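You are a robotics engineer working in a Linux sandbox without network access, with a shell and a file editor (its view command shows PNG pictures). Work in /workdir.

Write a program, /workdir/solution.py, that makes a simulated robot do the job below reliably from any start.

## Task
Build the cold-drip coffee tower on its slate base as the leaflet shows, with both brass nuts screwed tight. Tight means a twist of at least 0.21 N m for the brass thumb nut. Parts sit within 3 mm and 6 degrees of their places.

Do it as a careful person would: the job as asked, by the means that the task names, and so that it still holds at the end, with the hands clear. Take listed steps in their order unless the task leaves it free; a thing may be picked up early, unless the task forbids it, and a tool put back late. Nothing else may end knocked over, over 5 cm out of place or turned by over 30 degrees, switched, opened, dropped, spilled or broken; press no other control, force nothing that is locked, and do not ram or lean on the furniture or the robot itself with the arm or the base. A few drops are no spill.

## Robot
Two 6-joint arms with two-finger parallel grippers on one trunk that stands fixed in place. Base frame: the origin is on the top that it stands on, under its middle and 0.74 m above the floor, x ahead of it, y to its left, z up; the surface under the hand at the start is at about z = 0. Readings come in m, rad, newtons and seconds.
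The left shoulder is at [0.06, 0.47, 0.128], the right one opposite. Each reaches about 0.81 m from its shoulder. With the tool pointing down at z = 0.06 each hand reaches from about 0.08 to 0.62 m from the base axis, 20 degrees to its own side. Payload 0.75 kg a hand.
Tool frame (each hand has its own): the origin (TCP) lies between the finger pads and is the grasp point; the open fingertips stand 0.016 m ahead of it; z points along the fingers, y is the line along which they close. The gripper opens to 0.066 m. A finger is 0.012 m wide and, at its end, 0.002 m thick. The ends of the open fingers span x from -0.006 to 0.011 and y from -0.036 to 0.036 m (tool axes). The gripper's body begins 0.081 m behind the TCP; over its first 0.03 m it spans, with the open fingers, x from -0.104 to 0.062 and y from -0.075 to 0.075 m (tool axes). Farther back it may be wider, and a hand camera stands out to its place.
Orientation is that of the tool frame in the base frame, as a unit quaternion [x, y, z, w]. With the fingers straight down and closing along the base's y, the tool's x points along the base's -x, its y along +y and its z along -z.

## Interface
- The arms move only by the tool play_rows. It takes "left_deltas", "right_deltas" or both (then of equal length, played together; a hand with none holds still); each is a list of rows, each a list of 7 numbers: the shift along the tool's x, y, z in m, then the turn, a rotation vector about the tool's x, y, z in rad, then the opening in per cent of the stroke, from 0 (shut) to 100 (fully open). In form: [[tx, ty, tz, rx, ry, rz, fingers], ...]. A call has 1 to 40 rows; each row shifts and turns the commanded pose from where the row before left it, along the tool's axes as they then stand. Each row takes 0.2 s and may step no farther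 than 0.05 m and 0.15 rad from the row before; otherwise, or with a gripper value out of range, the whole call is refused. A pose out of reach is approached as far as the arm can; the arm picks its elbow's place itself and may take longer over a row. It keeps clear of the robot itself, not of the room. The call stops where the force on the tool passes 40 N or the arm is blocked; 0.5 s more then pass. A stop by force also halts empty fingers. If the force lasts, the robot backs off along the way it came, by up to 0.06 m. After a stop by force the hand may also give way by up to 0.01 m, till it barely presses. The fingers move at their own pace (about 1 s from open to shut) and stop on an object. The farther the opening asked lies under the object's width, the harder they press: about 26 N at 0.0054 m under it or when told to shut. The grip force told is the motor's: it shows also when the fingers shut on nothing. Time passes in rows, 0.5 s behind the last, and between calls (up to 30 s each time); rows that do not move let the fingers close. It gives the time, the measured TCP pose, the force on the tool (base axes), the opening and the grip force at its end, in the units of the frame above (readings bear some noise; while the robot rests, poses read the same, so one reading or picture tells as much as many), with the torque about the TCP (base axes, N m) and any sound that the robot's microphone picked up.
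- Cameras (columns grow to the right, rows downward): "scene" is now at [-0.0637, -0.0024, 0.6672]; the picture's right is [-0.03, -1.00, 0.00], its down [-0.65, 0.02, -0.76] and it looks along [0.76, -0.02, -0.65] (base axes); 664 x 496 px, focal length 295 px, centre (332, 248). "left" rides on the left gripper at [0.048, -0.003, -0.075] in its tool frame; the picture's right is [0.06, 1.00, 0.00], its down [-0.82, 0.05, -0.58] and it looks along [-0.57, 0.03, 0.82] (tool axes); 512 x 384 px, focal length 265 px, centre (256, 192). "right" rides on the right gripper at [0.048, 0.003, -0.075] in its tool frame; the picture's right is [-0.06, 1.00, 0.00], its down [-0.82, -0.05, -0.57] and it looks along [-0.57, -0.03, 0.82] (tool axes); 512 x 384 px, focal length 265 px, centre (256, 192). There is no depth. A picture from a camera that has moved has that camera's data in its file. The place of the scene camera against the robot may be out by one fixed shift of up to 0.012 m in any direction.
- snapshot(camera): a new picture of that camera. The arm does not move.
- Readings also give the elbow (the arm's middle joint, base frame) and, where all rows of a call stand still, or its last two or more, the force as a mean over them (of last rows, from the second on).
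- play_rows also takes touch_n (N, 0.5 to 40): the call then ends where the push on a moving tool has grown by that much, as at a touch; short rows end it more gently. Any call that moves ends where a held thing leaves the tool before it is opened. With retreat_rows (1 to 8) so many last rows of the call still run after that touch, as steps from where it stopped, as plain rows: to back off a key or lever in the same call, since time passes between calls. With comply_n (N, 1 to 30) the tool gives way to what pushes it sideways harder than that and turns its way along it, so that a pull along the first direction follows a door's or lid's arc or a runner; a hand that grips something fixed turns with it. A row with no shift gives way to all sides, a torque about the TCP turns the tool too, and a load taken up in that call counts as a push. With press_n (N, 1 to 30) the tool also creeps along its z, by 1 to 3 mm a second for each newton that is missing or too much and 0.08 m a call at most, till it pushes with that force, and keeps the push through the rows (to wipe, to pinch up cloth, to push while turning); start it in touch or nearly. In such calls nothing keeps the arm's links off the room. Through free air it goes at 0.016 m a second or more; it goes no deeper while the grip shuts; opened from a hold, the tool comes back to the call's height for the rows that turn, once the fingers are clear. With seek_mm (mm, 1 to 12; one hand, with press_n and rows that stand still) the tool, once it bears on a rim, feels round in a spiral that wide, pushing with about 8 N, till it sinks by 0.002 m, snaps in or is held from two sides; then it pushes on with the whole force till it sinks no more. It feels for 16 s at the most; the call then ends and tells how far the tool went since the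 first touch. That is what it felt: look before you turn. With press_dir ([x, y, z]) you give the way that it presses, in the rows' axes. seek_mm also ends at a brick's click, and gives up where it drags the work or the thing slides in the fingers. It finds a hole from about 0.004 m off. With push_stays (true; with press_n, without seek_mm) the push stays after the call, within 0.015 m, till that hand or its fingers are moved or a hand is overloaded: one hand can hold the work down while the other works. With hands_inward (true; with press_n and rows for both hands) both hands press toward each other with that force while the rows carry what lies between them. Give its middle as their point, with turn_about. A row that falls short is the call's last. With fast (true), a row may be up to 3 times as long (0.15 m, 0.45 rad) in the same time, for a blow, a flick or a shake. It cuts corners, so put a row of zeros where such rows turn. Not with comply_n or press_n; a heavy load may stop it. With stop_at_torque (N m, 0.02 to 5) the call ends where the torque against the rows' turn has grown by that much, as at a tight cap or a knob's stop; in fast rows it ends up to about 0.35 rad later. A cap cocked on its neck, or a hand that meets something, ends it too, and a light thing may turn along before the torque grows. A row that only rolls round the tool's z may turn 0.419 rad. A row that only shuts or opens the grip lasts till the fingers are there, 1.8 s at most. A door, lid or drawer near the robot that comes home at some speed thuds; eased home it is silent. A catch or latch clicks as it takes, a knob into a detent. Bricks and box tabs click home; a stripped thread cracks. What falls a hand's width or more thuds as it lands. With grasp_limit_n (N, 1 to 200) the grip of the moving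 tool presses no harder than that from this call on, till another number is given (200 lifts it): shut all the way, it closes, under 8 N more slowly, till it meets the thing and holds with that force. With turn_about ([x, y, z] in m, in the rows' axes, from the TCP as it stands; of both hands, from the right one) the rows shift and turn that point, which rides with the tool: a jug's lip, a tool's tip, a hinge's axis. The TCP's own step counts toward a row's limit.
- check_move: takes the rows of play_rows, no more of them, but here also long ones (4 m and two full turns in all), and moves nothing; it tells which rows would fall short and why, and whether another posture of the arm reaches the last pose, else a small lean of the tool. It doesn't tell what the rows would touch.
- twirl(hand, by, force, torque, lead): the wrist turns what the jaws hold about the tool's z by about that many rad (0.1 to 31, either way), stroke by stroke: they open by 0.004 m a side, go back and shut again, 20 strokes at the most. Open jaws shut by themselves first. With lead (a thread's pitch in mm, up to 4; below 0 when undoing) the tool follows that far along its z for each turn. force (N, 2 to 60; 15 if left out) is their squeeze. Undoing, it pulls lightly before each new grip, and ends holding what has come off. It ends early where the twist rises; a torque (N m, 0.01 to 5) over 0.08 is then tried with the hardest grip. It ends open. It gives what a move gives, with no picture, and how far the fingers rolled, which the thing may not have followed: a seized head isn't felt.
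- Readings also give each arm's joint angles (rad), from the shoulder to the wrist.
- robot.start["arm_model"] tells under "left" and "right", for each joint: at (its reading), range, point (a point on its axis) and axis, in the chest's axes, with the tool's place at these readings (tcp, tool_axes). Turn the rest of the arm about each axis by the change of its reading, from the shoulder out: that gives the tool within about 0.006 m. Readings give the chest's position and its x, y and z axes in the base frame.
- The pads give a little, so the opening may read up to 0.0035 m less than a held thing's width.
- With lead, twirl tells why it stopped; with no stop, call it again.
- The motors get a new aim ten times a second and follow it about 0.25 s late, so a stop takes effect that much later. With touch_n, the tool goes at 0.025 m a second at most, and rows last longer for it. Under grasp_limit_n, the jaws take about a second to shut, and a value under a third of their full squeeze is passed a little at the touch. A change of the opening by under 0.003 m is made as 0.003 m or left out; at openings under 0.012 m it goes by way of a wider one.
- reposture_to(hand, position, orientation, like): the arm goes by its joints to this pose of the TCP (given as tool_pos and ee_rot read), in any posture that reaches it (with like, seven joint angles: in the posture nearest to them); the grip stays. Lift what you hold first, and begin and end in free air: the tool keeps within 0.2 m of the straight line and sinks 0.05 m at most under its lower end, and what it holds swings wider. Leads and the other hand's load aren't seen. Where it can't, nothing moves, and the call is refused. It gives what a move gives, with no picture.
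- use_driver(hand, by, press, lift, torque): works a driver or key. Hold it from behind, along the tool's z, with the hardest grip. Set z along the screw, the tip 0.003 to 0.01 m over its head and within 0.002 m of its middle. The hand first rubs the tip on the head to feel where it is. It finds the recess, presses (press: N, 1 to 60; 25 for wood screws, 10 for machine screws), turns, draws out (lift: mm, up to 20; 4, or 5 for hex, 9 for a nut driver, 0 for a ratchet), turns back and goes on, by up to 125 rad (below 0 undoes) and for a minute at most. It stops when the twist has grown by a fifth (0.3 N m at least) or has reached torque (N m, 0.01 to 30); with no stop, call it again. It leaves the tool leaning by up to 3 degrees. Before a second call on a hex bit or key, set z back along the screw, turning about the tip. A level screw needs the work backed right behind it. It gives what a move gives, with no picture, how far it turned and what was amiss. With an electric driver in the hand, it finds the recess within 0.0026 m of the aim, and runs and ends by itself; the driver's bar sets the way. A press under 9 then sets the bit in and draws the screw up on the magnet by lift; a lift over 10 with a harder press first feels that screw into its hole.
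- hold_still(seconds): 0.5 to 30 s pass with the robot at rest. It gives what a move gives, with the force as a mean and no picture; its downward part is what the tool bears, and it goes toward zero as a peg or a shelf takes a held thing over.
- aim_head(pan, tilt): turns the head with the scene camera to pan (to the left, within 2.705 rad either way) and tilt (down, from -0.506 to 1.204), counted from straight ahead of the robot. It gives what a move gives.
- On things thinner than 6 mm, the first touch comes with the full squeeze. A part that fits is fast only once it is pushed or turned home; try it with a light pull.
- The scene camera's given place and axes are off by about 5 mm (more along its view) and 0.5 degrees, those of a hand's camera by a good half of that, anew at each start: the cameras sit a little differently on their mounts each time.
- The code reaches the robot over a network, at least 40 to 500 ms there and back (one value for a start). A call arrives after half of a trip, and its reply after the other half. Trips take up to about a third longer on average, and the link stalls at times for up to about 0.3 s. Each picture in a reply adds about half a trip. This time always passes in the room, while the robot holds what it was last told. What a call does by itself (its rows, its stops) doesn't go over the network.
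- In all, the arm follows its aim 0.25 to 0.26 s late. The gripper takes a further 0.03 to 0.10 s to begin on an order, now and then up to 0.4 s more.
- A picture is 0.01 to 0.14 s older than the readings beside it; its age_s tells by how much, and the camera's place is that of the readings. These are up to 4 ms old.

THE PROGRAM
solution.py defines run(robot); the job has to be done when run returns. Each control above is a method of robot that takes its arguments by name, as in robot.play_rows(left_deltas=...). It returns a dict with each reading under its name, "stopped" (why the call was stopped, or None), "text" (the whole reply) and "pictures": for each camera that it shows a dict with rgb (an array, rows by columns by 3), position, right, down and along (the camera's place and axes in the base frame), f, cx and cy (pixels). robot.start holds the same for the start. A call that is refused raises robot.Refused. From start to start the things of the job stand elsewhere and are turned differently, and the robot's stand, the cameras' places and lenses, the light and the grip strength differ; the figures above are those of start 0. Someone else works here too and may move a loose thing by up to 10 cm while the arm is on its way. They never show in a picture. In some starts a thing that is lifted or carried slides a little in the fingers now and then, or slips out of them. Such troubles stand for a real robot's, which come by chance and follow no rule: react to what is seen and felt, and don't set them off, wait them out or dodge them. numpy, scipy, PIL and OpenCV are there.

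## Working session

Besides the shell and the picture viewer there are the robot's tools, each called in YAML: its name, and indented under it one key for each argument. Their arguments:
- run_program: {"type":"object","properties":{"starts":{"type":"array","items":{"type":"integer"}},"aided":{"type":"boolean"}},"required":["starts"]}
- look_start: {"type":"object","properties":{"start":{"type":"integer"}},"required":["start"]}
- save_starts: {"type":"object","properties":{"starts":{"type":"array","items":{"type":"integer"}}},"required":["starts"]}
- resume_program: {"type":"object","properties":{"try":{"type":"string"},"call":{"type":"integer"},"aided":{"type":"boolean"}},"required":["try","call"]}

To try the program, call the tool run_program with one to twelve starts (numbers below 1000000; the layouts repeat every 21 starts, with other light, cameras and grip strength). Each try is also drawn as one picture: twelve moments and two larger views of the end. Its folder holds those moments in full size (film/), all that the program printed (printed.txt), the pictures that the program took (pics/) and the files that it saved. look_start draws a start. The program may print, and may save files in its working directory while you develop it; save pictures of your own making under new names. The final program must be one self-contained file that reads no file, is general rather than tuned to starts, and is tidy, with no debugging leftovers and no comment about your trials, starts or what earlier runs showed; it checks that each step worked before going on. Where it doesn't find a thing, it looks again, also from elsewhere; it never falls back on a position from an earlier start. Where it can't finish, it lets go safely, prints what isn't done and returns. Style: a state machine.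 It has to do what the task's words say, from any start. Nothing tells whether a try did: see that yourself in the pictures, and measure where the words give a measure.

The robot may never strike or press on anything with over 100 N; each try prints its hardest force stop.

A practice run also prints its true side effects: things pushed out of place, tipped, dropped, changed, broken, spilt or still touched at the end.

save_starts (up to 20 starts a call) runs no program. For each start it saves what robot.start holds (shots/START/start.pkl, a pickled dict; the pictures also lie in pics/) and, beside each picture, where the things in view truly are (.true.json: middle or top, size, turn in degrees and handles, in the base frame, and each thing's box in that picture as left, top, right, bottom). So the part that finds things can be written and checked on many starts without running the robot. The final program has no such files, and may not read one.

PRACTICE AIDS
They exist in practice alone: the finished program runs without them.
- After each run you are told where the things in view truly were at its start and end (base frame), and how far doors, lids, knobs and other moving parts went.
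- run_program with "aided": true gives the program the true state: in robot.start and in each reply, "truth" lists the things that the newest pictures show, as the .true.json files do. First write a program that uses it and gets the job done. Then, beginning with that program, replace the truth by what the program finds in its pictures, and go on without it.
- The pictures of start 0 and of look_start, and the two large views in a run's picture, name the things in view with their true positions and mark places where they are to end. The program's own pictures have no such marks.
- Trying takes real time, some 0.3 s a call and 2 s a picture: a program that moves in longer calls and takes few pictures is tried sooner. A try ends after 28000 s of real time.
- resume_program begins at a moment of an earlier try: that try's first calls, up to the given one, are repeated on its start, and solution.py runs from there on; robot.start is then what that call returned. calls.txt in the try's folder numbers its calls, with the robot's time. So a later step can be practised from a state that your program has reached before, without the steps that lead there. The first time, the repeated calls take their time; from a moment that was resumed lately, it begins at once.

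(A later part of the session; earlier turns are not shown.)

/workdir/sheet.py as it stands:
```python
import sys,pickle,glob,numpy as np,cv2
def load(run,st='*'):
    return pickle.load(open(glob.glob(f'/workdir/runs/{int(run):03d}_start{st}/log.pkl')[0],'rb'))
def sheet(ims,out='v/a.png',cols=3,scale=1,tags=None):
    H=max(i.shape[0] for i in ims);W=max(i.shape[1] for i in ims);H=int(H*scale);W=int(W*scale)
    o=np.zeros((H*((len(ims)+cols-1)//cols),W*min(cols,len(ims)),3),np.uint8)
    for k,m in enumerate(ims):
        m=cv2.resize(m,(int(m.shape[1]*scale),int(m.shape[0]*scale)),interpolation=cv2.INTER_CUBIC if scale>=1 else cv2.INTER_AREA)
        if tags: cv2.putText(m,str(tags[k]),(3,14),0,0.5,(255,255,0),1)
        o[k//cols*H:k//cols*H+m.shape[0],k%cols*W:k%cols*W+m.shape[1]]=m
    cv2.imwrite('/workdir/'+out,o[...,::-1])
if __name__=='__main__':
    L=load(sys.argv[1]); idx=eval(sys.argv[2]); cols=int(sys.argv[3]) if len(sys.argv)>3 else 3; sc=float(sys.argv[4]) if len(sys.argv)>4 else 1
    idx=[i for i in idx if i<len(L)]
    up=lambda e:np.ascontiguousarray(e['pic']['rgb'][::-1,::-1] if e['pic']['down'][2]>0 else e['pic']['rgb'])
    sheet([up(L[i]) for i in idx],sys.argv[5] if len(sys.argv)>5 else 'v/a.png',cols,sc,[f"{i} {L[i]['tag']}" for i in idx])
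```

run_program:
  starts: [1,2,3,4,5,7,8,9,11,12,17,18]
  aided: true

```text
start 1: the program ran to its end; ended at 53 s after 23 calls; force stops 0; side effects: none; picture: runs/010_start1/film.png
truly, at the start (base frame, m): slate tower base middle [0.509, -0.001, 0.013], turned -63.0 degrees; cherry post middle [0.541, -0.436, 0.026], turned 104.0 degrees; cherry post middle [0.529, -0.387, 0.026], turned 104.0 degrees; wide tower shelf middle [0.519, -0.317, 0.021], turned -166.0 degrees; narrow tower shelf middle [0.499, -0.24, 0.021], turned -166.0 degrees; amber glass carafe middle [0.413, 0.163, 0.04], turned -106.0 degrees; china funnel middle [0.66, -0.005, 0.015], turned 147.0 degrees; glass brewing beaker middle [0.437, 0.266, 0.032], turned 92.0 degrees; steel coffee sieve middle [0.527, 0.269, 0.029], turned 92.0 degrees; drip spreader middle [0.616, 0.174, 0.022], turned 92.0 degrees; brass dripper middle [0.524, 0.367, 0.031], turned 92.0 degrees; blue water globe middle [0.432, 0.39, 0.042], turned -73.0 degrees; cherry globe stopper middle [0.609, 0.37, 0.022], turned 92.0 degrees; brass thumb nut middle [0.613, 0.242, 0.017], turned 92.0 degrees; brass thumb nut middle [0.6, 0.292, 0.017], turned 55.0 degrees; coffee tower leaflet middle [0.217, -0.026, 0.133], turned 92.0 degrees
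truly, at the end (base frame, m): slate tower base middle [0.509, -0.001, 0.013], turned -63.0 degrees; cherry post middle [0.541, -0.436, 0.026], turned 104.0 degrees; cherry post middle [0.529, -0.387, 0.026], turned 104.0 degrees; wide tower shelf middle [0.519, -0.317, 0.021], turned -166.0 degrees; narrow tower shelf middle [0.499, -0.24, 0.021], turned -166.0 degrees; amber glass carafe middle [0.413, 0.163, 0.04], turned -106.0 degrees; china funnel middle [0.66, -0.005, 0.015], turned 147.0 degrees; glass brewing beaker middle [0.437, 0.266, 0.032], turned 92.0 degrees; steel coffee sieve middle [0.527, 0.269, 0.029], turned 92.0 degrees; drip spreader middle [0.616, 0.174, 0.022], turned 92.0 degrees; brass dripper middle [0.524, 0.367, 0.031], turned 92.0 degrees; blue water globe middle [0.432, 0.39, 0.042], turned -73.0 degrees; cherry globe stopper middle [0.609, 0.37, 0.022], turned 92.0 degrees; brass thumb nut middle [0.613, 0.242, 0.017], turned 92.0 degrees; brass thumb nut middle [0.6, 0.292, 0.017], turned 55.0 degrees; small red t-shirt middle [0.529, -0.73, 0.039], its own corners (two of the hem, then the upper outer ends) [[0.574, -0.723, 0.007], [0.533, -0.718, 0.005], [0.48, -0.659, 0.005], [0.552, -0.831, 0.005]], the middle of its top edge [0.476, -0.746, 0.011], 20% lying open

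start 2: the program ran to its end; ended at 80 s after 35 calls; force stops 0; side effects: none; picture: runs/010_start2/film.png
truly, at the start (base frame, m): slate tower base middle [0.443, -0.109, 0.013], turned 95.0 degrees; cherry post middle [0.402, -0.525, 0.026], turned 88.0 degrees; cherry post middle [0.403, -0.475, 0.026], turned 88.0 degrees; wide tower shelf middle [0.412, -0.405, 0.021], turned 178.0 degrees; narrow tower shelf middle [0.415, -0.325, 0.021], turned 178.0 degrees; amber glass carafe middle [0.361, 0.094, 0.036], turned -23.0 degrees; china funnel middle [0.513, 0.07, 0.024], turned 80.0 degrees; glass brewing beaker middle [0.32, 0.293, 0.023], turned -40.0 degrees; steel coffee sieve middle [0.53, 0.167, 0.029], turned 80.0 degrees; drip spreader middle [0.597, 0.055, 0.022], turned 80.0 degrees; brass dripper middle [0.555, 0.226, 0.03], turned -111.0 degrees; blue water globe middle [0.49, 0.29, 0.042], turned -101.0 degrees; cherry globe stopper middle [0.631, 0.248, 0.022], turned 80.0 degrees; brass thumb nut middle [0.576, 0.323, 0.014], turned 162.0 degrees; brass thumb nut middle [0.63, 0.192, 0.017], turned -107.0 degrees; coffee tower leaflet middle [0.157, -0.136, 0.133], turned 75.0 degrees
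truly, at the end (base frame, m): slate tower base middle [0.443, -0.109, 0.013], turned 95.0 degrees; cherry post middle [0.402, -0.525, 0.026], turned 88.0 degrees; cherry post middle [0.403, -0.475, 0.026], turned 88.0 degrees; wide tower shelf middle [0.412, -0.405, 0.021], turned 178.0 degrees; narrow tower shelf middle [0.415, -0.325, 0.021], turned 178.0 degrees; amber glass carafe middle [0.361, 0.094, 0.036], turned -23.0 degrees; china funnel middle [0.513, 0.07, 0.024], turned 80.0 degrees; glass brewing beaker middle [0.32, 0.293, 0.023], turned -40.0 degrees; steel coffee sieve middle [0.53, 0.167, 0.029], turned 80.0 degrees; drip spreader middle [0.597, 0.055, 0.022], turned 80.0 degrees; brass dripper middle [0.555, 0.226, 0.03], turned -111.0 degrees; blue water globe middle [0.49, 0.29, 0.042], turned -101.0 degrees; cherry globe stopper middle [0.631, 0.248, 0.022], turned 80.0 degrees; brass thumb nut middle [0.576, 0.323, 0.014], turned 162.0 degrees; brass thumb nut middle [0.63, 0.192, 0.017], turned -107.0 degrees; tower glassware board middle [0.525, 0.168, 0.021], turned 80.0 degrees

start 3: the program ran to its end; ended at 65 s after 31 calls; force stops 0; side effects: none; picture: runs/010_start3/film.png
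truly, at the start (base frame, m): slate tower base middle [0.587, 0.032, 0.013], turned -21.0 degrees; cherry post middle [0.611, -0.379, 0.026], turned 115.0 degrees; cherry post middle [0.59, -0.334, 0.026], turned 115.0 degrees; wide tower shelf middle [0.566, -0.268, 0.021], turned -155.0 degrees; narrow tower shelf middle [0.532, -0.196, 0.021], turned -155.0 degrees; amber glass carafe middle [0.428, 0.181, 0.04], turned 99.0 degrees; china funnel middle [0.517, 0.195, 0.024], turned 99.0 degrees; glass brewing beaker middle [0.412, 0.277, 0.032], turned 99.0 degrees; steel coffee sieve middle [0.374, 0.442, 0.02], turned -164.0 degrees; drip spreader middle [0.601, 0.209, 0.022], turned 99.0 degrees; brass dripper middle [0.485, 0.389, 0.031], turned 99.0 degrees; blue water globe middle [0.453, 0.329, 0.035], turned -131.0 degrees; cherry globe stopper middle [0.568, 0.403, 0.022], turned 99.0 degrees; brass thumb nut middle [0.589, 0.276, 0.017], turned 99.0 degrees; brass thumb nut middle [0.586, 0.326, 0.017], turned -44.0 degrees; coffee tower leaflet middle [0.242, -0.061, 0.133], turned 99.0 degrees
truly, at the end (base frame, m): slate tower base middle [0.587, 0.032, 0.013], turned -21.0 degrees; cherry post middle [0.611, -0.379, 0.026], turned 115.0 degrees; cherry post middle [0.59, -0.334, 0.026], turned 115.0 degrees; wide tower shelf middle [0.566, -0.268, 0.021], turned -155.0 degrees; narrow tower shelf middle [0.532, -0.196, 0.021], turned -155.0 degrees; amber glass carafe middle [0.428, 0.181, 0.04], turned 99.0 degrees; china funnel middle [0.517, 0.195, 0.024], turned 99.0 degrees; glass brewing beaker middle [0.412, 0.277, 0.032], turned 99.0 degrees; steel coffee sieve middle [0.374, 0.442, 0.02], turned -164.0 degrees; drip spreader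 middle [0.601, 0.209, 0.022], turned 99.0 degrees; brass dripper middle [0.485, 0.389, 0.031], turned 99.0 degrees; blue water globe middle [0.453, 0.329, 0.035], turned -131.0 degrees; cherry globe stopper middle [0.568, 0.403, 0.022], turned 99.0 degrees; brass thumb nut middle [0.589, 0.276, 0.017], turned 99.0 degrees; brass thumb nut middle [0.586, 0.326, 0.017], turned -44.0 degrees; tower glassware board middle [0.496, 0.291, 0.021], turned 99.0 degrees
  ! ['right hand out of reach, approached as far as the arm can: row 2 (row 2: joint 5 at its end (1 is at the shoulder); short by 0.019 m and 0.0 rad)']

start 4: the program ran to its end; ended at 65 s after 31 calls; force stops 0; side effects: none; picture: runs/010_start4/film.png
truly, at the start (base frame, m): slate tower base middle [0.55, -0.033, 0.013], turned -114.0 degrees; cherry post middle [0.464, -0.417, 0.026], turned 86.0 degrees; cherry post middle [0.468, -0.367, 0.026], turned 86.0 degrees; wide tower shelf middle [0.48, -0.297, 0.021], turned 176.0 degrees; narrow tower shelf middle [0.486, -0.218, 0.021], turned 176.0 degrees; amber glass carafe middle [0.429, 0.153, 0.04], turned 88.0 degrees; china funnel middle [0.519, 0.151, 0.024], turned 88.0 degrees; glass brewing beaker middle [0.432, 0.251, 0.032], turned 88.0 degrees; steel coffee sieve middle [0.594, 0.425, 0.02], turned 78.0 degrees; drip spreader middle [0.604, 0.148, 0.022], turned 88.0 degrees; brass dripper middle [0.468, 0.319, 0.025], turned -68.0 degrees; blue water globe middle [0.405, 0.339, 0.042], turned 126.0 degrees; cherry globe stopper middle [0.61, 0.344, 0.022], turned 88.0 degrees; brass thumb nut middle [0.606, 0.216, 0.017], turned 88.0 degrees; brass thumb nut middle [0.608, 0.276, 0.017], turned 88.0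 degrees; coffee tower leaflet middle [0.2, 0.006, 0.133], turned 90.0 degrees
truly, at the end (base frame, m): slate tower base middle [0.55, -0.033, 0.013], turned -114.0 degrees; cherry post middle [0.464, -0.417, 0.026], turned 86.0 degrees; cherry post middle [0.468, -0.367, 0.026], turned 86.0 degrees; wide tower shelf middle [0.48, -0.297, 0.021], turned 176.0 degrees; narrow tower shelf middle [0.486, -0.218, 0.021], turned 176.0 degrees; amber glass carafe middle [0.429, 0.153, 0.04], turned 88.0 degrees; china funnel middle [0.519, 0.151, 0.024], turned 88.0 degrees; glass brewing beaker middle [0.432, 0.251, 0.032], turned 88.0 degrees; steel coffee sieve middle [0.594, 0.425, 0.02], turned 78.0 degrees; drip spreader middle [0.604, 0.148, 0.022], turned 88.0 degrees; brass dripper middle [0.468, 0.319, 0.025], turned -68.0 degrees; blue water globe middle [0.405, 0.339, 0.042], turned 126.0 degrees; cherry globe stopper middle [0.61, 0.344, 0.022], turned 88.0 degrees; brass thumb nut middle [0.606, 0.216, 0.017], turned 88.0 degrees; brass thumb nut middle [0.608, 0.276, 0.017], turned 88.0 degrees; tower glassware board middle [0.517, 0.249, 0.021], turned 88.0 degrees

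start 5: the program ran to its end; ended at 67 s after 31 calls; force stops 0; side effects: none; picture: runs/010_start5/film.png
truly, at the start (base frame, m): slate tower base middle [0.5, 0.047, 0.013], turned -164.0 degrees; cherry post middle [0.442, -0.348, 0.026], turned 79.0 degrees; cherry post middle [0.451, -0.298, 0.026], turned 79.0 degrees; wide tower shelf middle [0.471, -0.231, 0.021], turned 169.0 degrees; narrow tower shelf middle [0.486, -0.152, 0.021], turned 169.0 degrees; amber glass carafe middle [0.326, 0.199, 0.032], turned -154.0 degrees; china funnel middle [0.493, 0.22, 0.024], turned 89.0 degrees; glass brewing beaker middle [0.323, 0.293, 0.026], turned -91.0 degrees; steel coffee sieve middle [0.495, 0.318, 0.029], turned 89.0 degrees; drip spreader middle [0.578, 0.218, 0.022], turned 89.0 degrees; brass dripper middle [0.497, 0.416, 0.031], turned 89.0 degrees; blue water globe middle [0.389, 0.484, 0.027], turned 47.0 degrees; cherry globe stopper middle [0.582, 0.414, 0.022], turned 89.0 degrees; brass thumb nut middle [0.632, 0.282, 0.01], turned -173.0 degrees; brass thumb nut middle [0.58, 0.346, 0.017], turned 89.0 degrees; coffee tower leaflet middle [0.174, 0.056, 0.133], turned 89.0 degrees
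truly, at the end (base frame, m): slate tower base middle [0.5, 0.047, 0.013], turned -164.0 degrees; cherry post middle [0.442, -0.348, 0.026], turned 79.0 degrees; cherry post middle [0.451, -0.298, 0.026], turned 79.0 degrees; wide tower shelf middle [0.471, -0.231, 0.021], turned 169.0 degrees; narrow tower shelf middle [0.486, -0.152, 0.021], turned 169.0 degrees; amber glass carafe middle [0.326, 0.199, 0.032], turned -154.0 degrees; china funnel middle [0.493, 0.22, 0.024], turned 89.0 degrees; glass brewing beaker middle [0.323, 0.293, 0.026], turned -91.0 degrees; steel coffee sieve middle [0.495, 0.318, 0.029], turned 89.0 degrees; drip spreader middle [0.578, 0.218, 0.022], turned 89.0 degrees; brass dripper middle [0.497, 0.416, 0.031], turned 89.0 degrees; blue water globe middle [0.389, 0.484, 0.027], turned 47.0 degrees; cherry globe stopper middle [0.582, 0.414, 0.022], turned 89.0 degrees; brass thumb nut middle [0.632, 0.282, 0.01], turned -173.0 degrees; brass thumb nut middle [0.58, 0.346, 0.017], turned 89.0 degrees; tower glassware board middle [0.49, 0.318, 0.021], turned 89.0 degrees
  ! ['right hand out of reach, approached as far as the arm can: row 3 (row 3: joint 5 at its end (1 is at the shoulder); short by 0.018 m and 0.0 rad)']

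start 7: the program ran to its end; ended at 56 s after 27 calls; force stops 0; side effects: none; picture: runs/010_start7/film.png
truly, at the start (base frame, m): slate tower base middle [0.503, -0.029, 0.013], turned -16.0 degrees; cherry post middle [0.505, -0.408, 0.026], turned 93.0 degrees; cherry post middle [0.502, -0.358, 0.026], turned 93.0 degrees; wide tower shelf middle [0.505, -0.288, 0.021], turned -177.0 degrees; narrow tower shelf middle [0.501, -0.208, 0.021], turned -177.0 degrees; amber glass carafe middle [0.401, 0.127, 0.04], turned -24.0 degrees; china funnel middle [0.659, -0.001, 0.015], turned 85.0 degrees; glass brewing beaker middle [0.44, 0.259, 0.032], turned 90.0 degrees; steel coffee sieve middle [0.53, 0.26, 0.029], turned 90.0 degrees; drip spreader middle [0.616, 0.162, 0.022], turned 90.0 degrees; brass dripper middle [0.547, 0.432, 0.013], turned 162.0 degrees; blue water globe middle [0.449, 0.387, 0.042], turned 42.0 degrees; cherry globe stopper middle [0.614, 0.358, 0.022], turned 90.0 degrees; brass thumb nut middle [0.673, 0.273, 0.009], turned -153.0 degrees; brass thumb nut middle [0.601, 0.306, 0.017], turned 81.0 degrees; coffee tower leaflet middle [0.223, 0.055, 0.133], turned 86.0 degrees
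truly, at the end (base frame, m): slate tower base middle [0.503, -0.029, 0.013], turned -16.0 degrees; cherry post middle [0.505, -0.408, 0.026], turned 93.0 degrees; cherry post middle [0.502, -0.358, 0.026], turned 93.0 degrees; wide tower shelf middle [0.505, -0.288, 0.021], turned -177.0 degrees; narrow tower shelf middle [0.501, -0.208, 0.021], turned -177.0 degrees; amber glass carafe middle [0.401, 0.127, 0.04], turned -24.0 degrees; china funnel middle [0.659, -0.001, 0.015], turned 85.0 degrees; glass brewing beaker middle [0.44, 0.259, 0.032], turned 90.0 degrees; steel coffee sieve middle [0.53, 0.26, 0.029], turned 90.0 degrees; drip spreader middle [0.616, 0.162, 0.022], turned 90.0 degrees; brass dripper middle [0.547, 0.432, 0.013], turned 162.0 degrees; blue water globe middle [0.449, 0.387, 0.042], turned 42.0 degrees; cherry globe stopper middle [0.614, 0.358, 0.022], turned 90.0 degrees; brass thumb nut middle [0.673, 0.273, 0.009], turned -153.0 degrees; brass thumb nut middle [0.601, 0.306, 0.017], turned 81.0 degrees; tower glassware board middle [0.525, 0.26, 0.021], turned 90.0 degrees

start 8: the program ran to its end; ended at 71 s after 31 calls; force stops 0; side effects: none; picture: runs/010_start8/film.png
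truly, at the start (base frame, m): slate tower base middle [0.56, -0.015, 0.013], turned 25.0 degrees; cherry post middle [0.495, -0.386, 0.026], turned 102.0 degrees; cherry post middle [0.485, -0.337, 0.026], turned 102.0 degrees; wide tower shelf middle [0.477, -0.267, 0.021], turned -168.0 degrees; narrow tower shelf middle [0.461, -0.189, 0.021], turned -168.0 degrees; amber glass carafe middle [0.339, 0.21, 0.04], turned 32.0 degrees; china funnel middle [0.476, 0.183, 0.024], turned 97.0 degrees; glass brewing beaker middle [0.282, 0.37, 0.023], turned 170.0 degrees; steel coffee sieve middle [0.465, 0.28, 0.029], turned 97.0 degrees; drip spreader middle [0.61, 0.183, 0.018], turned -167.0 degrees; brass dripper middle [0.453, 0.378, 0.031], turned 97.0 degrees; blue water globe middle [0.389, 0.431, 0.028], turned 165.0 degrees; cherry globe stopper middle [0.538, 0.387, 0.022], turned 97.0 degrees; brass thumb nut middle [0.553, 0.26, 0.017], turned 97.0 degrees; brass thumb nut middle [0.546, 0.32, 0.017], turned 97.0 degrees; coffee tower leaflet middle [0.171, 0.006, 0.133], turned 93.0 degrees
truly, at the end (base frame, m): slate tower base middle [0.56, -0.015, 0.013], turned 25.0 degrees; cherry post middle [0.495, -0.386, 0.026], turned 102.0 degrees; cherry post middle [0.485, -0.337, 0.026], turned 102.0 degrees; wide tower shelf middle [0.477, -0.267, 0.021], turned -168.0 degrees; narrow tower shelf middle [0.461, -0.189, 0.021], turned -168.0 degrees; amber glass carafe middle [0.339, 0.21, 0.04], turned 32.0 degrees; china funnel middle [0.476, 0.183, 0.024], turned 97.0 degrees; glass brewing beaker middle [0.282, 0.37, 0.023], turned 170.0 degrees; steel coffee sieve middle [0.465, 0.28, 0.029], turned 97.0 degrees; drip spreader middle [0.61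, 0.183, 0.018], turned -167.0 degrees; brass dripper middle [0.453, 0.378, 0.031], turned 97.0 degrees; blue water globe middle [0.389, 0.431, 0.028], turned 165.0 degrees; cherry globe stopper middle [0.538, 0.387, 0.022], turned 97.0 degrees; brass thumb nut middle [0.553, 0.26, 0.017], turned 97.0 degrees; brass thumb nut middle [0.546, 0.32, 0.017], turned 97.0 degrees; tower glassware board middle [0.46, 0.28, 0.021], turned 97.0 degrees

start 9: the program ran to its end; ended at 51 s after 23 calls; force stops 0; side effects: none; picture: runs/010_start9/film.png
truly, at the start (base frame, m): slate tower base middle [0.493, -0.021, 0.013], turned -162.0 degrees; cherry post middle [0.502, -0.411, 0.026], turned 86.0 degrees; cherry post middle [0.505, -0.361, 0.026], turned 86.0 degrees; wide tower shelf middle [0.516, -0.292, 0.021], turned 176.0 degrees; narrow tower shelf middle [0.521, -0.212, 0.021], turned 176.0 degrees; amber glass carafe middle [0.406, 0.165, 0.04], turned -115.0 degrees; china funnel middle [0.548, 0.191, 0.023], turned -175.0 degrees; glass brewing beaker middle [0.389, 0.286, 0.032], turned 97.0 degrees; steel coffee sieve middle [0.478, 0.297, 0.029], turned 97.0 degrees; drip spreader middle [0.628, 0.108, 0.013], turned 70.0 degrees; brass dripper middle [0.436, 0.43, 0.03], turned -88.0 degrees; blue water globe middle [0.377, 0.383, 0.043], turned 97.0 degrees; cherry globe stopper middle [0.512, 0.429, 0.021], turned -93.0 degrees; brass thumb nut middle [0.598, 0.239, 0.017], turned 21.0 degrees; brass thumb nut middle [0.443, 0.37, 0.017], turned 156.0 degrees; coffee tower leaflet middle [0.196, -0.018, 0.133], turned 95.0 degrees
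truly, at the end (base frame, m): slate tower base middle [0.493, -0.021, 0.013], turned -162.0 degrees; cherry post middle [0.502, -0.411, 0.026], turned 86.0 degrees; cherry post middle [0.505, -0.361, 0.026], turned 86.0 degrees; wide tower shelf middle [0.516, -0.292, 0.021], turned 176.0 degrees; narrow tower shelf middle [0.521, -0.212, 0.021], turned 176.0 degrees; amber glass carafe middle [0.406, 0.165, 0.04], turned -115.0 degrees; china funnel middle [0.548, 0.191, 0.023], turned -175.0 degrees; glass brewing beaker middle [0.389, 0.286, 0.032], turned 97.0 degrees; steel coffee sieve middle [0.478, 0.297, 0.029], turned 97.0 degrees; drip spreader middle [0.628, 0.108, 0.013], turned 70.0 degrees; brass dripper middle [0.436, 0.43, 0.03], turned -88.0 degrees; blue water globe middle [0.377, 0.383, 0.043], turned 97.0 degrees; cherry globe stopper middle [0.512, 0.429, 0.021], turned -93.0 degrees; brass thumb nut middle [0.598, 0.239, 0.017], turned 21.0 degrees; brass thumb nut middle [0.443, 0.37, 0.017], turned 156.0 degrees; small red t-shirt middle [0.564, -0.699, 0.039], its own corners (two of the hem, then the upper outer ends) [[0.609, -0.688, 0.007], [0.567, -0.686, 0.005], [0.51, -0.632, 0.005], [0.596, -0.798, 0.005]], the middle of its top edge [0.513, -0.719, 0.011], 20% lying open
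  ! ['right hand out of reach, approached as far as the arm can: row 3 (row 3: joint 5 at its end (1 is at the shoulder); short by 0.014 m and 0.0 rad)']

start 11: the program ran to its end; ended at 55 s after 27 calls; force stops 0; side effects: none; picture: runs/010_start11/film.png
truly, at the start (base frame, m): slate tower base middle [0.556, 0.135, 0.013], turned 163.0 degrees; cherry post middle [0.558, -0.316, 0.026], turned 107.0 degrees; cherry post middle [0.543, -0.269, 0.026], turned 107.0 degrees; wide tower shelf middle [0.53, -0.199, 0.021], turned -163.0 degrees; narrow tower shelf middle [0.507, -0.123, 0.021], turned -163.0 degrees; amber glass carafe middle [0.341, 0.237, 0.038], turned 128.0 degrees; china funnel middle [0.48, 0.29, 0.024], turned 100.0 degrees; glass brewing beaker middle [0.287, 0.335, 0.027], turned -79.0 degrees; steel coffee sieve middle [0.463, 0.386, 0.029], turned 100.0 degrees; drip spreader middle [0.564, 0.305, 0.022], turned 100.0 degrees; brass dripper middle [0.445, 0.483, 0.031], turned 100.0 degrees; blue water globe middle [0.326, 0.475, 0.042], turned 171.0 degrees; cherry globe stopper middle [0.529, 0.498, 0.022], turned 100.0 degrees; brass thumb nut middle [0.601, 0.454, 0.014], turned -81.0 degrees; brass thumb nut middle [0.396, 0.464, 0.017], turned 46.0 degrees; coffee tower leaflet middle [0.195, 0.043, 0.133], turned 96.0 degrees
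truly, at the end (base frame, m): slate tower base middle [0.556, 0.135, 0.013], turned 163.0 degrees; cherry post middle [0.558, -0.316, 0.026], turned 107.0 degrees; cherry post middle [0.543, -0.269, 0.026], turned 107.0 degrees; wide tower shelf middle [0.53, -0.199, 0.021], turned -163.0 degrees; narrow tower shelf middle [0.507, -0.123, 0.021], turned -163.0 degrees; amber glass carafe middle [0.341, 0.237, 0.038], turned 128.0 degrees; china funnel middle [0.48, 0.29, 0.024], turned 100.0 degrees; glass brewing beaker middle [0.287, 0.335, 0.027], turned -79.0 degrees; steel coffee sieve middle [0.463, 0.386, 0.029], turned 100.0 degrees; drip spreader middle [0.564, 0.305, 0.022], turned 100.0 degrees; brass dripper middle [0.445, 0.483, 0.031], turned 100.0 degrees; blue water globe middle [0.326, 0.475, 0.042], turned 171.0 degrees; cherry globe stopper middle [0.529, 0.498, 0.022], turned 100.0 degrees; brass thumb nut middle [0.601, 0.454, 0.014], turned -81.0 degrees; brass thumb nut middle [0.396, 0.464, 0.017], turned 46.0 degrees; tower glassware board middle [0.458, 0.386, 0.021], turned 100.0 degrees
  ! ['right hand out of reach, approached as far as the arm can: row 2 (row 2: joint 5 at its end (1 is at the shoulder); short by 0.025 m and 0.0 rad)']

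start 12: the program ran to its end; ended at 87 s after 43 calls; force stops 0; side effects: none; picture: runs/010_start12/film.png
truly, at the start (base frame, m): slate tower base middle [0.501, 0.051, 0.013], turned -66.0 degrees; cherry post middle [0.45, -0.327, 0.026], turned 89.0 degrees; cherry post middle [0.452, -0.277, 0.026], turned 89.0 degrees; wide tower shelf middle [0.46, -0.207, 0.021], turned 179.0 degrees; narrow tower shelf middle [0.462, -0.127, 0.021], turned 179.0 degrees; amber glass carafe middle [0.4, 0.281, 0.04], turned -166.0 degrees; china funnel middle [0.516, 0.232, 0.024], turned 90.0 degrees; glass brewing beaker middle [0.242, 0.466, 0.023], turned -176.0 degrees; steel coffee sieve middle [0.656, 0.467, 0.024], turned -56.0 degrees; drip spreader middle [0.641, 0.037, 0.013], turned -179.0 degrees; brass dripper middle [0.504, 0.524, 0.022], turned 22.0 degrees; blue water globe middle [0.426, 0.428, 0.043], turned 90.0 degrees; cherry globe stopper middle [0.575, 0.462, 0.021], turned 170.0 degrees; brass thumb nut middle [0.58, 0.313, 0.017], turned 4.0 degrees; brass thumb nut middle [0.558, 0.358, 0.017], turned 93.0 degrees; coffee tower leaflet middle [0.196, 0.07, 0.133], turned 88.0 degrees
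truly, at the end (base frame, m): slate tower base middle [0.501, 0.051, 0.013], turned -66.0 degrees; cherry post middle [0.45, -0.327, 0.026], turned 89.0 degrees; cherry post middle [0.452, -0.277, 0.026], turned 89.0 degrees; wide tower shelf middle [0.46, -0.207, 0.021], turned 179.0 degrees; narrow tower shelf middle [0.462, -0.127, 0.021], turned 179.0 degrees; amber glass carafe middle [0.4, 0.281, 0.04], turned -166.0 degrees; china funnel middle [0.516, 0.232, 0.024], turned 90.0 degrees; glass brewing beaker middle [0.242, 0.466, 0.023], turned -176.0 degrees; steel coffee sieve middle [0.656, 0.467, 0.024], turned -56.0 degrees; drip spreader middle [0.641, 0.037, 0.013], turned -179.0 degrees; brass dripper middle [0.504, 0.524, 0.022], turned 22.0 degrees; blue water globe middle [0.426, 0.428, 0.043], turned 90.0 degrees; cherry globe stopper middle [0.575, 0.462, 0.021], turned 170.0 degrees; brass thumb nut middle [0.58, 0.313, 0.017], turned 4.0 degrees; brass thumb nut middle [0.558, 0.358, 0.017], turned 93.0 degrees; small red t-shirt middle [0.487, -0.669, 0.039], its own corners (two of the hem, then the upper outer ends) [[0.533, -0.663, 0.007], [0.492, -0.656, 0.005], [0.441, -0.597, 0.005], [0.508, -0.771, 0.005]], the middle of its top edge [0.434, -0.683, 0.011], 20% lying open

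start 17: the program ran to its end; ended at 84 s after 47 calls; force stops 0; side effects: none; picture: runs/010_start17/film.png
truly, at the start (base frame, m): slate tower base middle [0.565, 0.029, 0.013], turned -23.0 degrees; cherry post middle [0.521, -0.408, 0.026], turned 89.0 degrees; cherry post middle [0.521, -0.358, 0.026], turned 89.0 degrees; wide tower shelf middle [0.529, -0.288, 0.021], turned 179.0 degrees; narrow tower shelf middle [0.53, -0.208, 0.021], turned 179.0 degrees; amber glass carafe middle [0.222, 0.427, 0.032], turned 146.0 degrees; china funnel middle [0.51, 0.191, 0.024], turned 90.0 degrees; glass brewing beaker middle [0.42, 0.29, 0.032], turned 90.0 degrees; steel coffee sieve middle [0.556, 0.463, 0.02], turned -89.0 degrees; drip spreader middle [0.645, 0.184, 0.017], turned -2.0 degrees; brass dripper middle [0.546, 0.341, 0.025], turned 31.0 degrees; blue water globe middle [0.42, 0.388, 0.043], turned 90.0 degrees; cherry globe stopper middle [0.595, 0.387, 0.022], turned 90.0 degrees; brass thumb nut middle [0.473, 0.459, 0.009], turned 78.0 degrees; brass thumb nut middle [0.595, 0.319, 0.017], turned 90.0 degrees; coffee tower leaflet middle [0.203, -0.096, 0.133], turned 84.0 degrees
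truly, at the end (base frame, m): slate tower base middle [0.565, 0.029, 0.013], turned -23.0 degrees; cherry post middle [0.521, -0.408, 0.026], turned 89.0 degrees; cherry post middle [0.521, -0.358, 0.026], turned 89.0 degrees; wide tower shelf middle [0.529, -0.288, 0.021], turned 179.0 degrees; narrow tower shelf middle [0.53, -0.208, 0.021], turned 179.0 degrees; amber glass carafe middle [0.222, 0.427, 0.032], turned 146.0 degrees; china funnel middle [0.51, 0.191, 0.024], turned 90.0 degrees; glass brewing beaker middle [0.42, 0.29, 0.032], turned 90.0 degrees; steel coffee sieve middle [0.556, 0.463, 0.02], turned -89.0 degrees; drip spreader middle [0.645, 0.184, 0.017], turned -2.0 degrees; brass dripper middle [0.546, 0.341, 0.025], turned 31.0 degrees; blue water globe middle [0.42, 0.388, 0.043], turned 90.0 degrees; cherry globe stopper middle [0.595, 0.387, 0.022], turned 90.0 degrees; brass thumb nut middle [0.473, 0.459, 0.009], turned 78.0 degrees; brass thumb nut middle [0.595, 0.319, 0.017], turned 90.0 degrees; tower glassware board middle [0.505, 0.289, 0.021], turned 90.0 degrees

start 18: the program ran to its end; ended at 54 s after 27 calls; force stops 0; side effects: none; picture: runs/010_start18/film.png
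truly, at the start (base frame, m): slate tower base middle [0.555, -0.052, 0.013], turned -20.0 degrees; cherry post middle [0.541, -0.429, 0.026], turned 98.0 degrees; cherry post middle [0.534, -0.38, 0.026], turned 98.0 degrees; wide tower shelf middle [0.531, -0.309, 0.021], turned -172.0 degrees; narrow tower shelf middle [0.519, -0.23, 0.021], turned -172.0 degrees; amber glass carafe middle [0.38, 0.15, 0.04], turned 27.0 degrees; china funnel middle [0.506, 0.143, 0.024], turned 92.0 degrees; glass brewing beaker middle [0.294, 0.337, 0.023], turned 167.0 degrees; steel coffee sieve middle [0.502, 0.241, 0.029], turned 92.0 degrees; drip spreader middle [0.635, 0.09, 0.013], turned -159.0 degrees; blue water globe middle [0.407, 0.336, 0.043], turned 94.0 degrees; cherry globe stopper middle [0.583, 0.343, 0.022], turned 92.0 degrees; brass thumb nut middle [0.646, 0.194, 0.014], turned 95.0 degrees; brass thumb nut middle [0.586, 0.275, 0.017], turned 92.0 degrees; coffee tower leaflet middle [0.197, -0.091, 0.133], turned 93.0 degrees; tower frame board middle [0.533, -0.324, 0.008], turned 98.0 degrees
truly, at the end (base frame, m): slate tower base middle [0.555, -0.052, 0.013], turned -20.0 degrees; cherry post middle [0.541, -0.429, 0.026], turned 98.0 degrees; cherry post middle [0.534, -0.38, 0.026], turned 98.0 degrees; wide tower shelf middle [0.531, -0.309, 0.021], turned -172.0 degrees; narrow tower shelf middle [0.519, -0.23, 0.021], turned -172.0 degrees; amber glass carafe middle [0.38, 0.15, 0.04], turned 27.0 degrees; china funnel middle [0.506, 0.143, 0.024], turned 92.0 degrees; glass brewing beaker middle [0.294, 0.337, 0.023], turned 167.0 degrees; steel coffee sieve middle [0.502, 0.241, 0.029], turned 92.0 degrees; drip spreader middle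 [0.635, 0.09, 0.013], turned -159.0 degrees; brass dripper middle [0.448, 0.362, 0.025], turned 56.0 degrees; blue water globe middle [0.407, 0.336, 0.043], turned 94.0 degrees; cherry globe stopper middle [0.583, 0.343, 0.022], turned 92.0 degrees; brass thumb nut middle [0.646, 0.194, 0.014], turned 95.0 degrees; brass thumb nut middle [0.586, 0.275, 0.017], turned 92.0 degrees; tower glassware board middle [0.497, 0.241, 0.021], turned 92.0 degrees
```

```bash
cd /workdir
python3 -c "
from vt import *
ims=[];tags=[]
for s in (1,2,3,4,5,7,8,9,11,12,17,18):
    for i,e in enumerate(load(10,s)):
        if i>8:
            ims.append(np.ascontiguousarray(e['pic']['rgb'][::-1,::-1][150:384,130:382])); tags.append(f'{s}/{i} '+e['tag'])
sheet(ims,cols=7,scale=1,tags=tags)"
```

```text
(no output)
```

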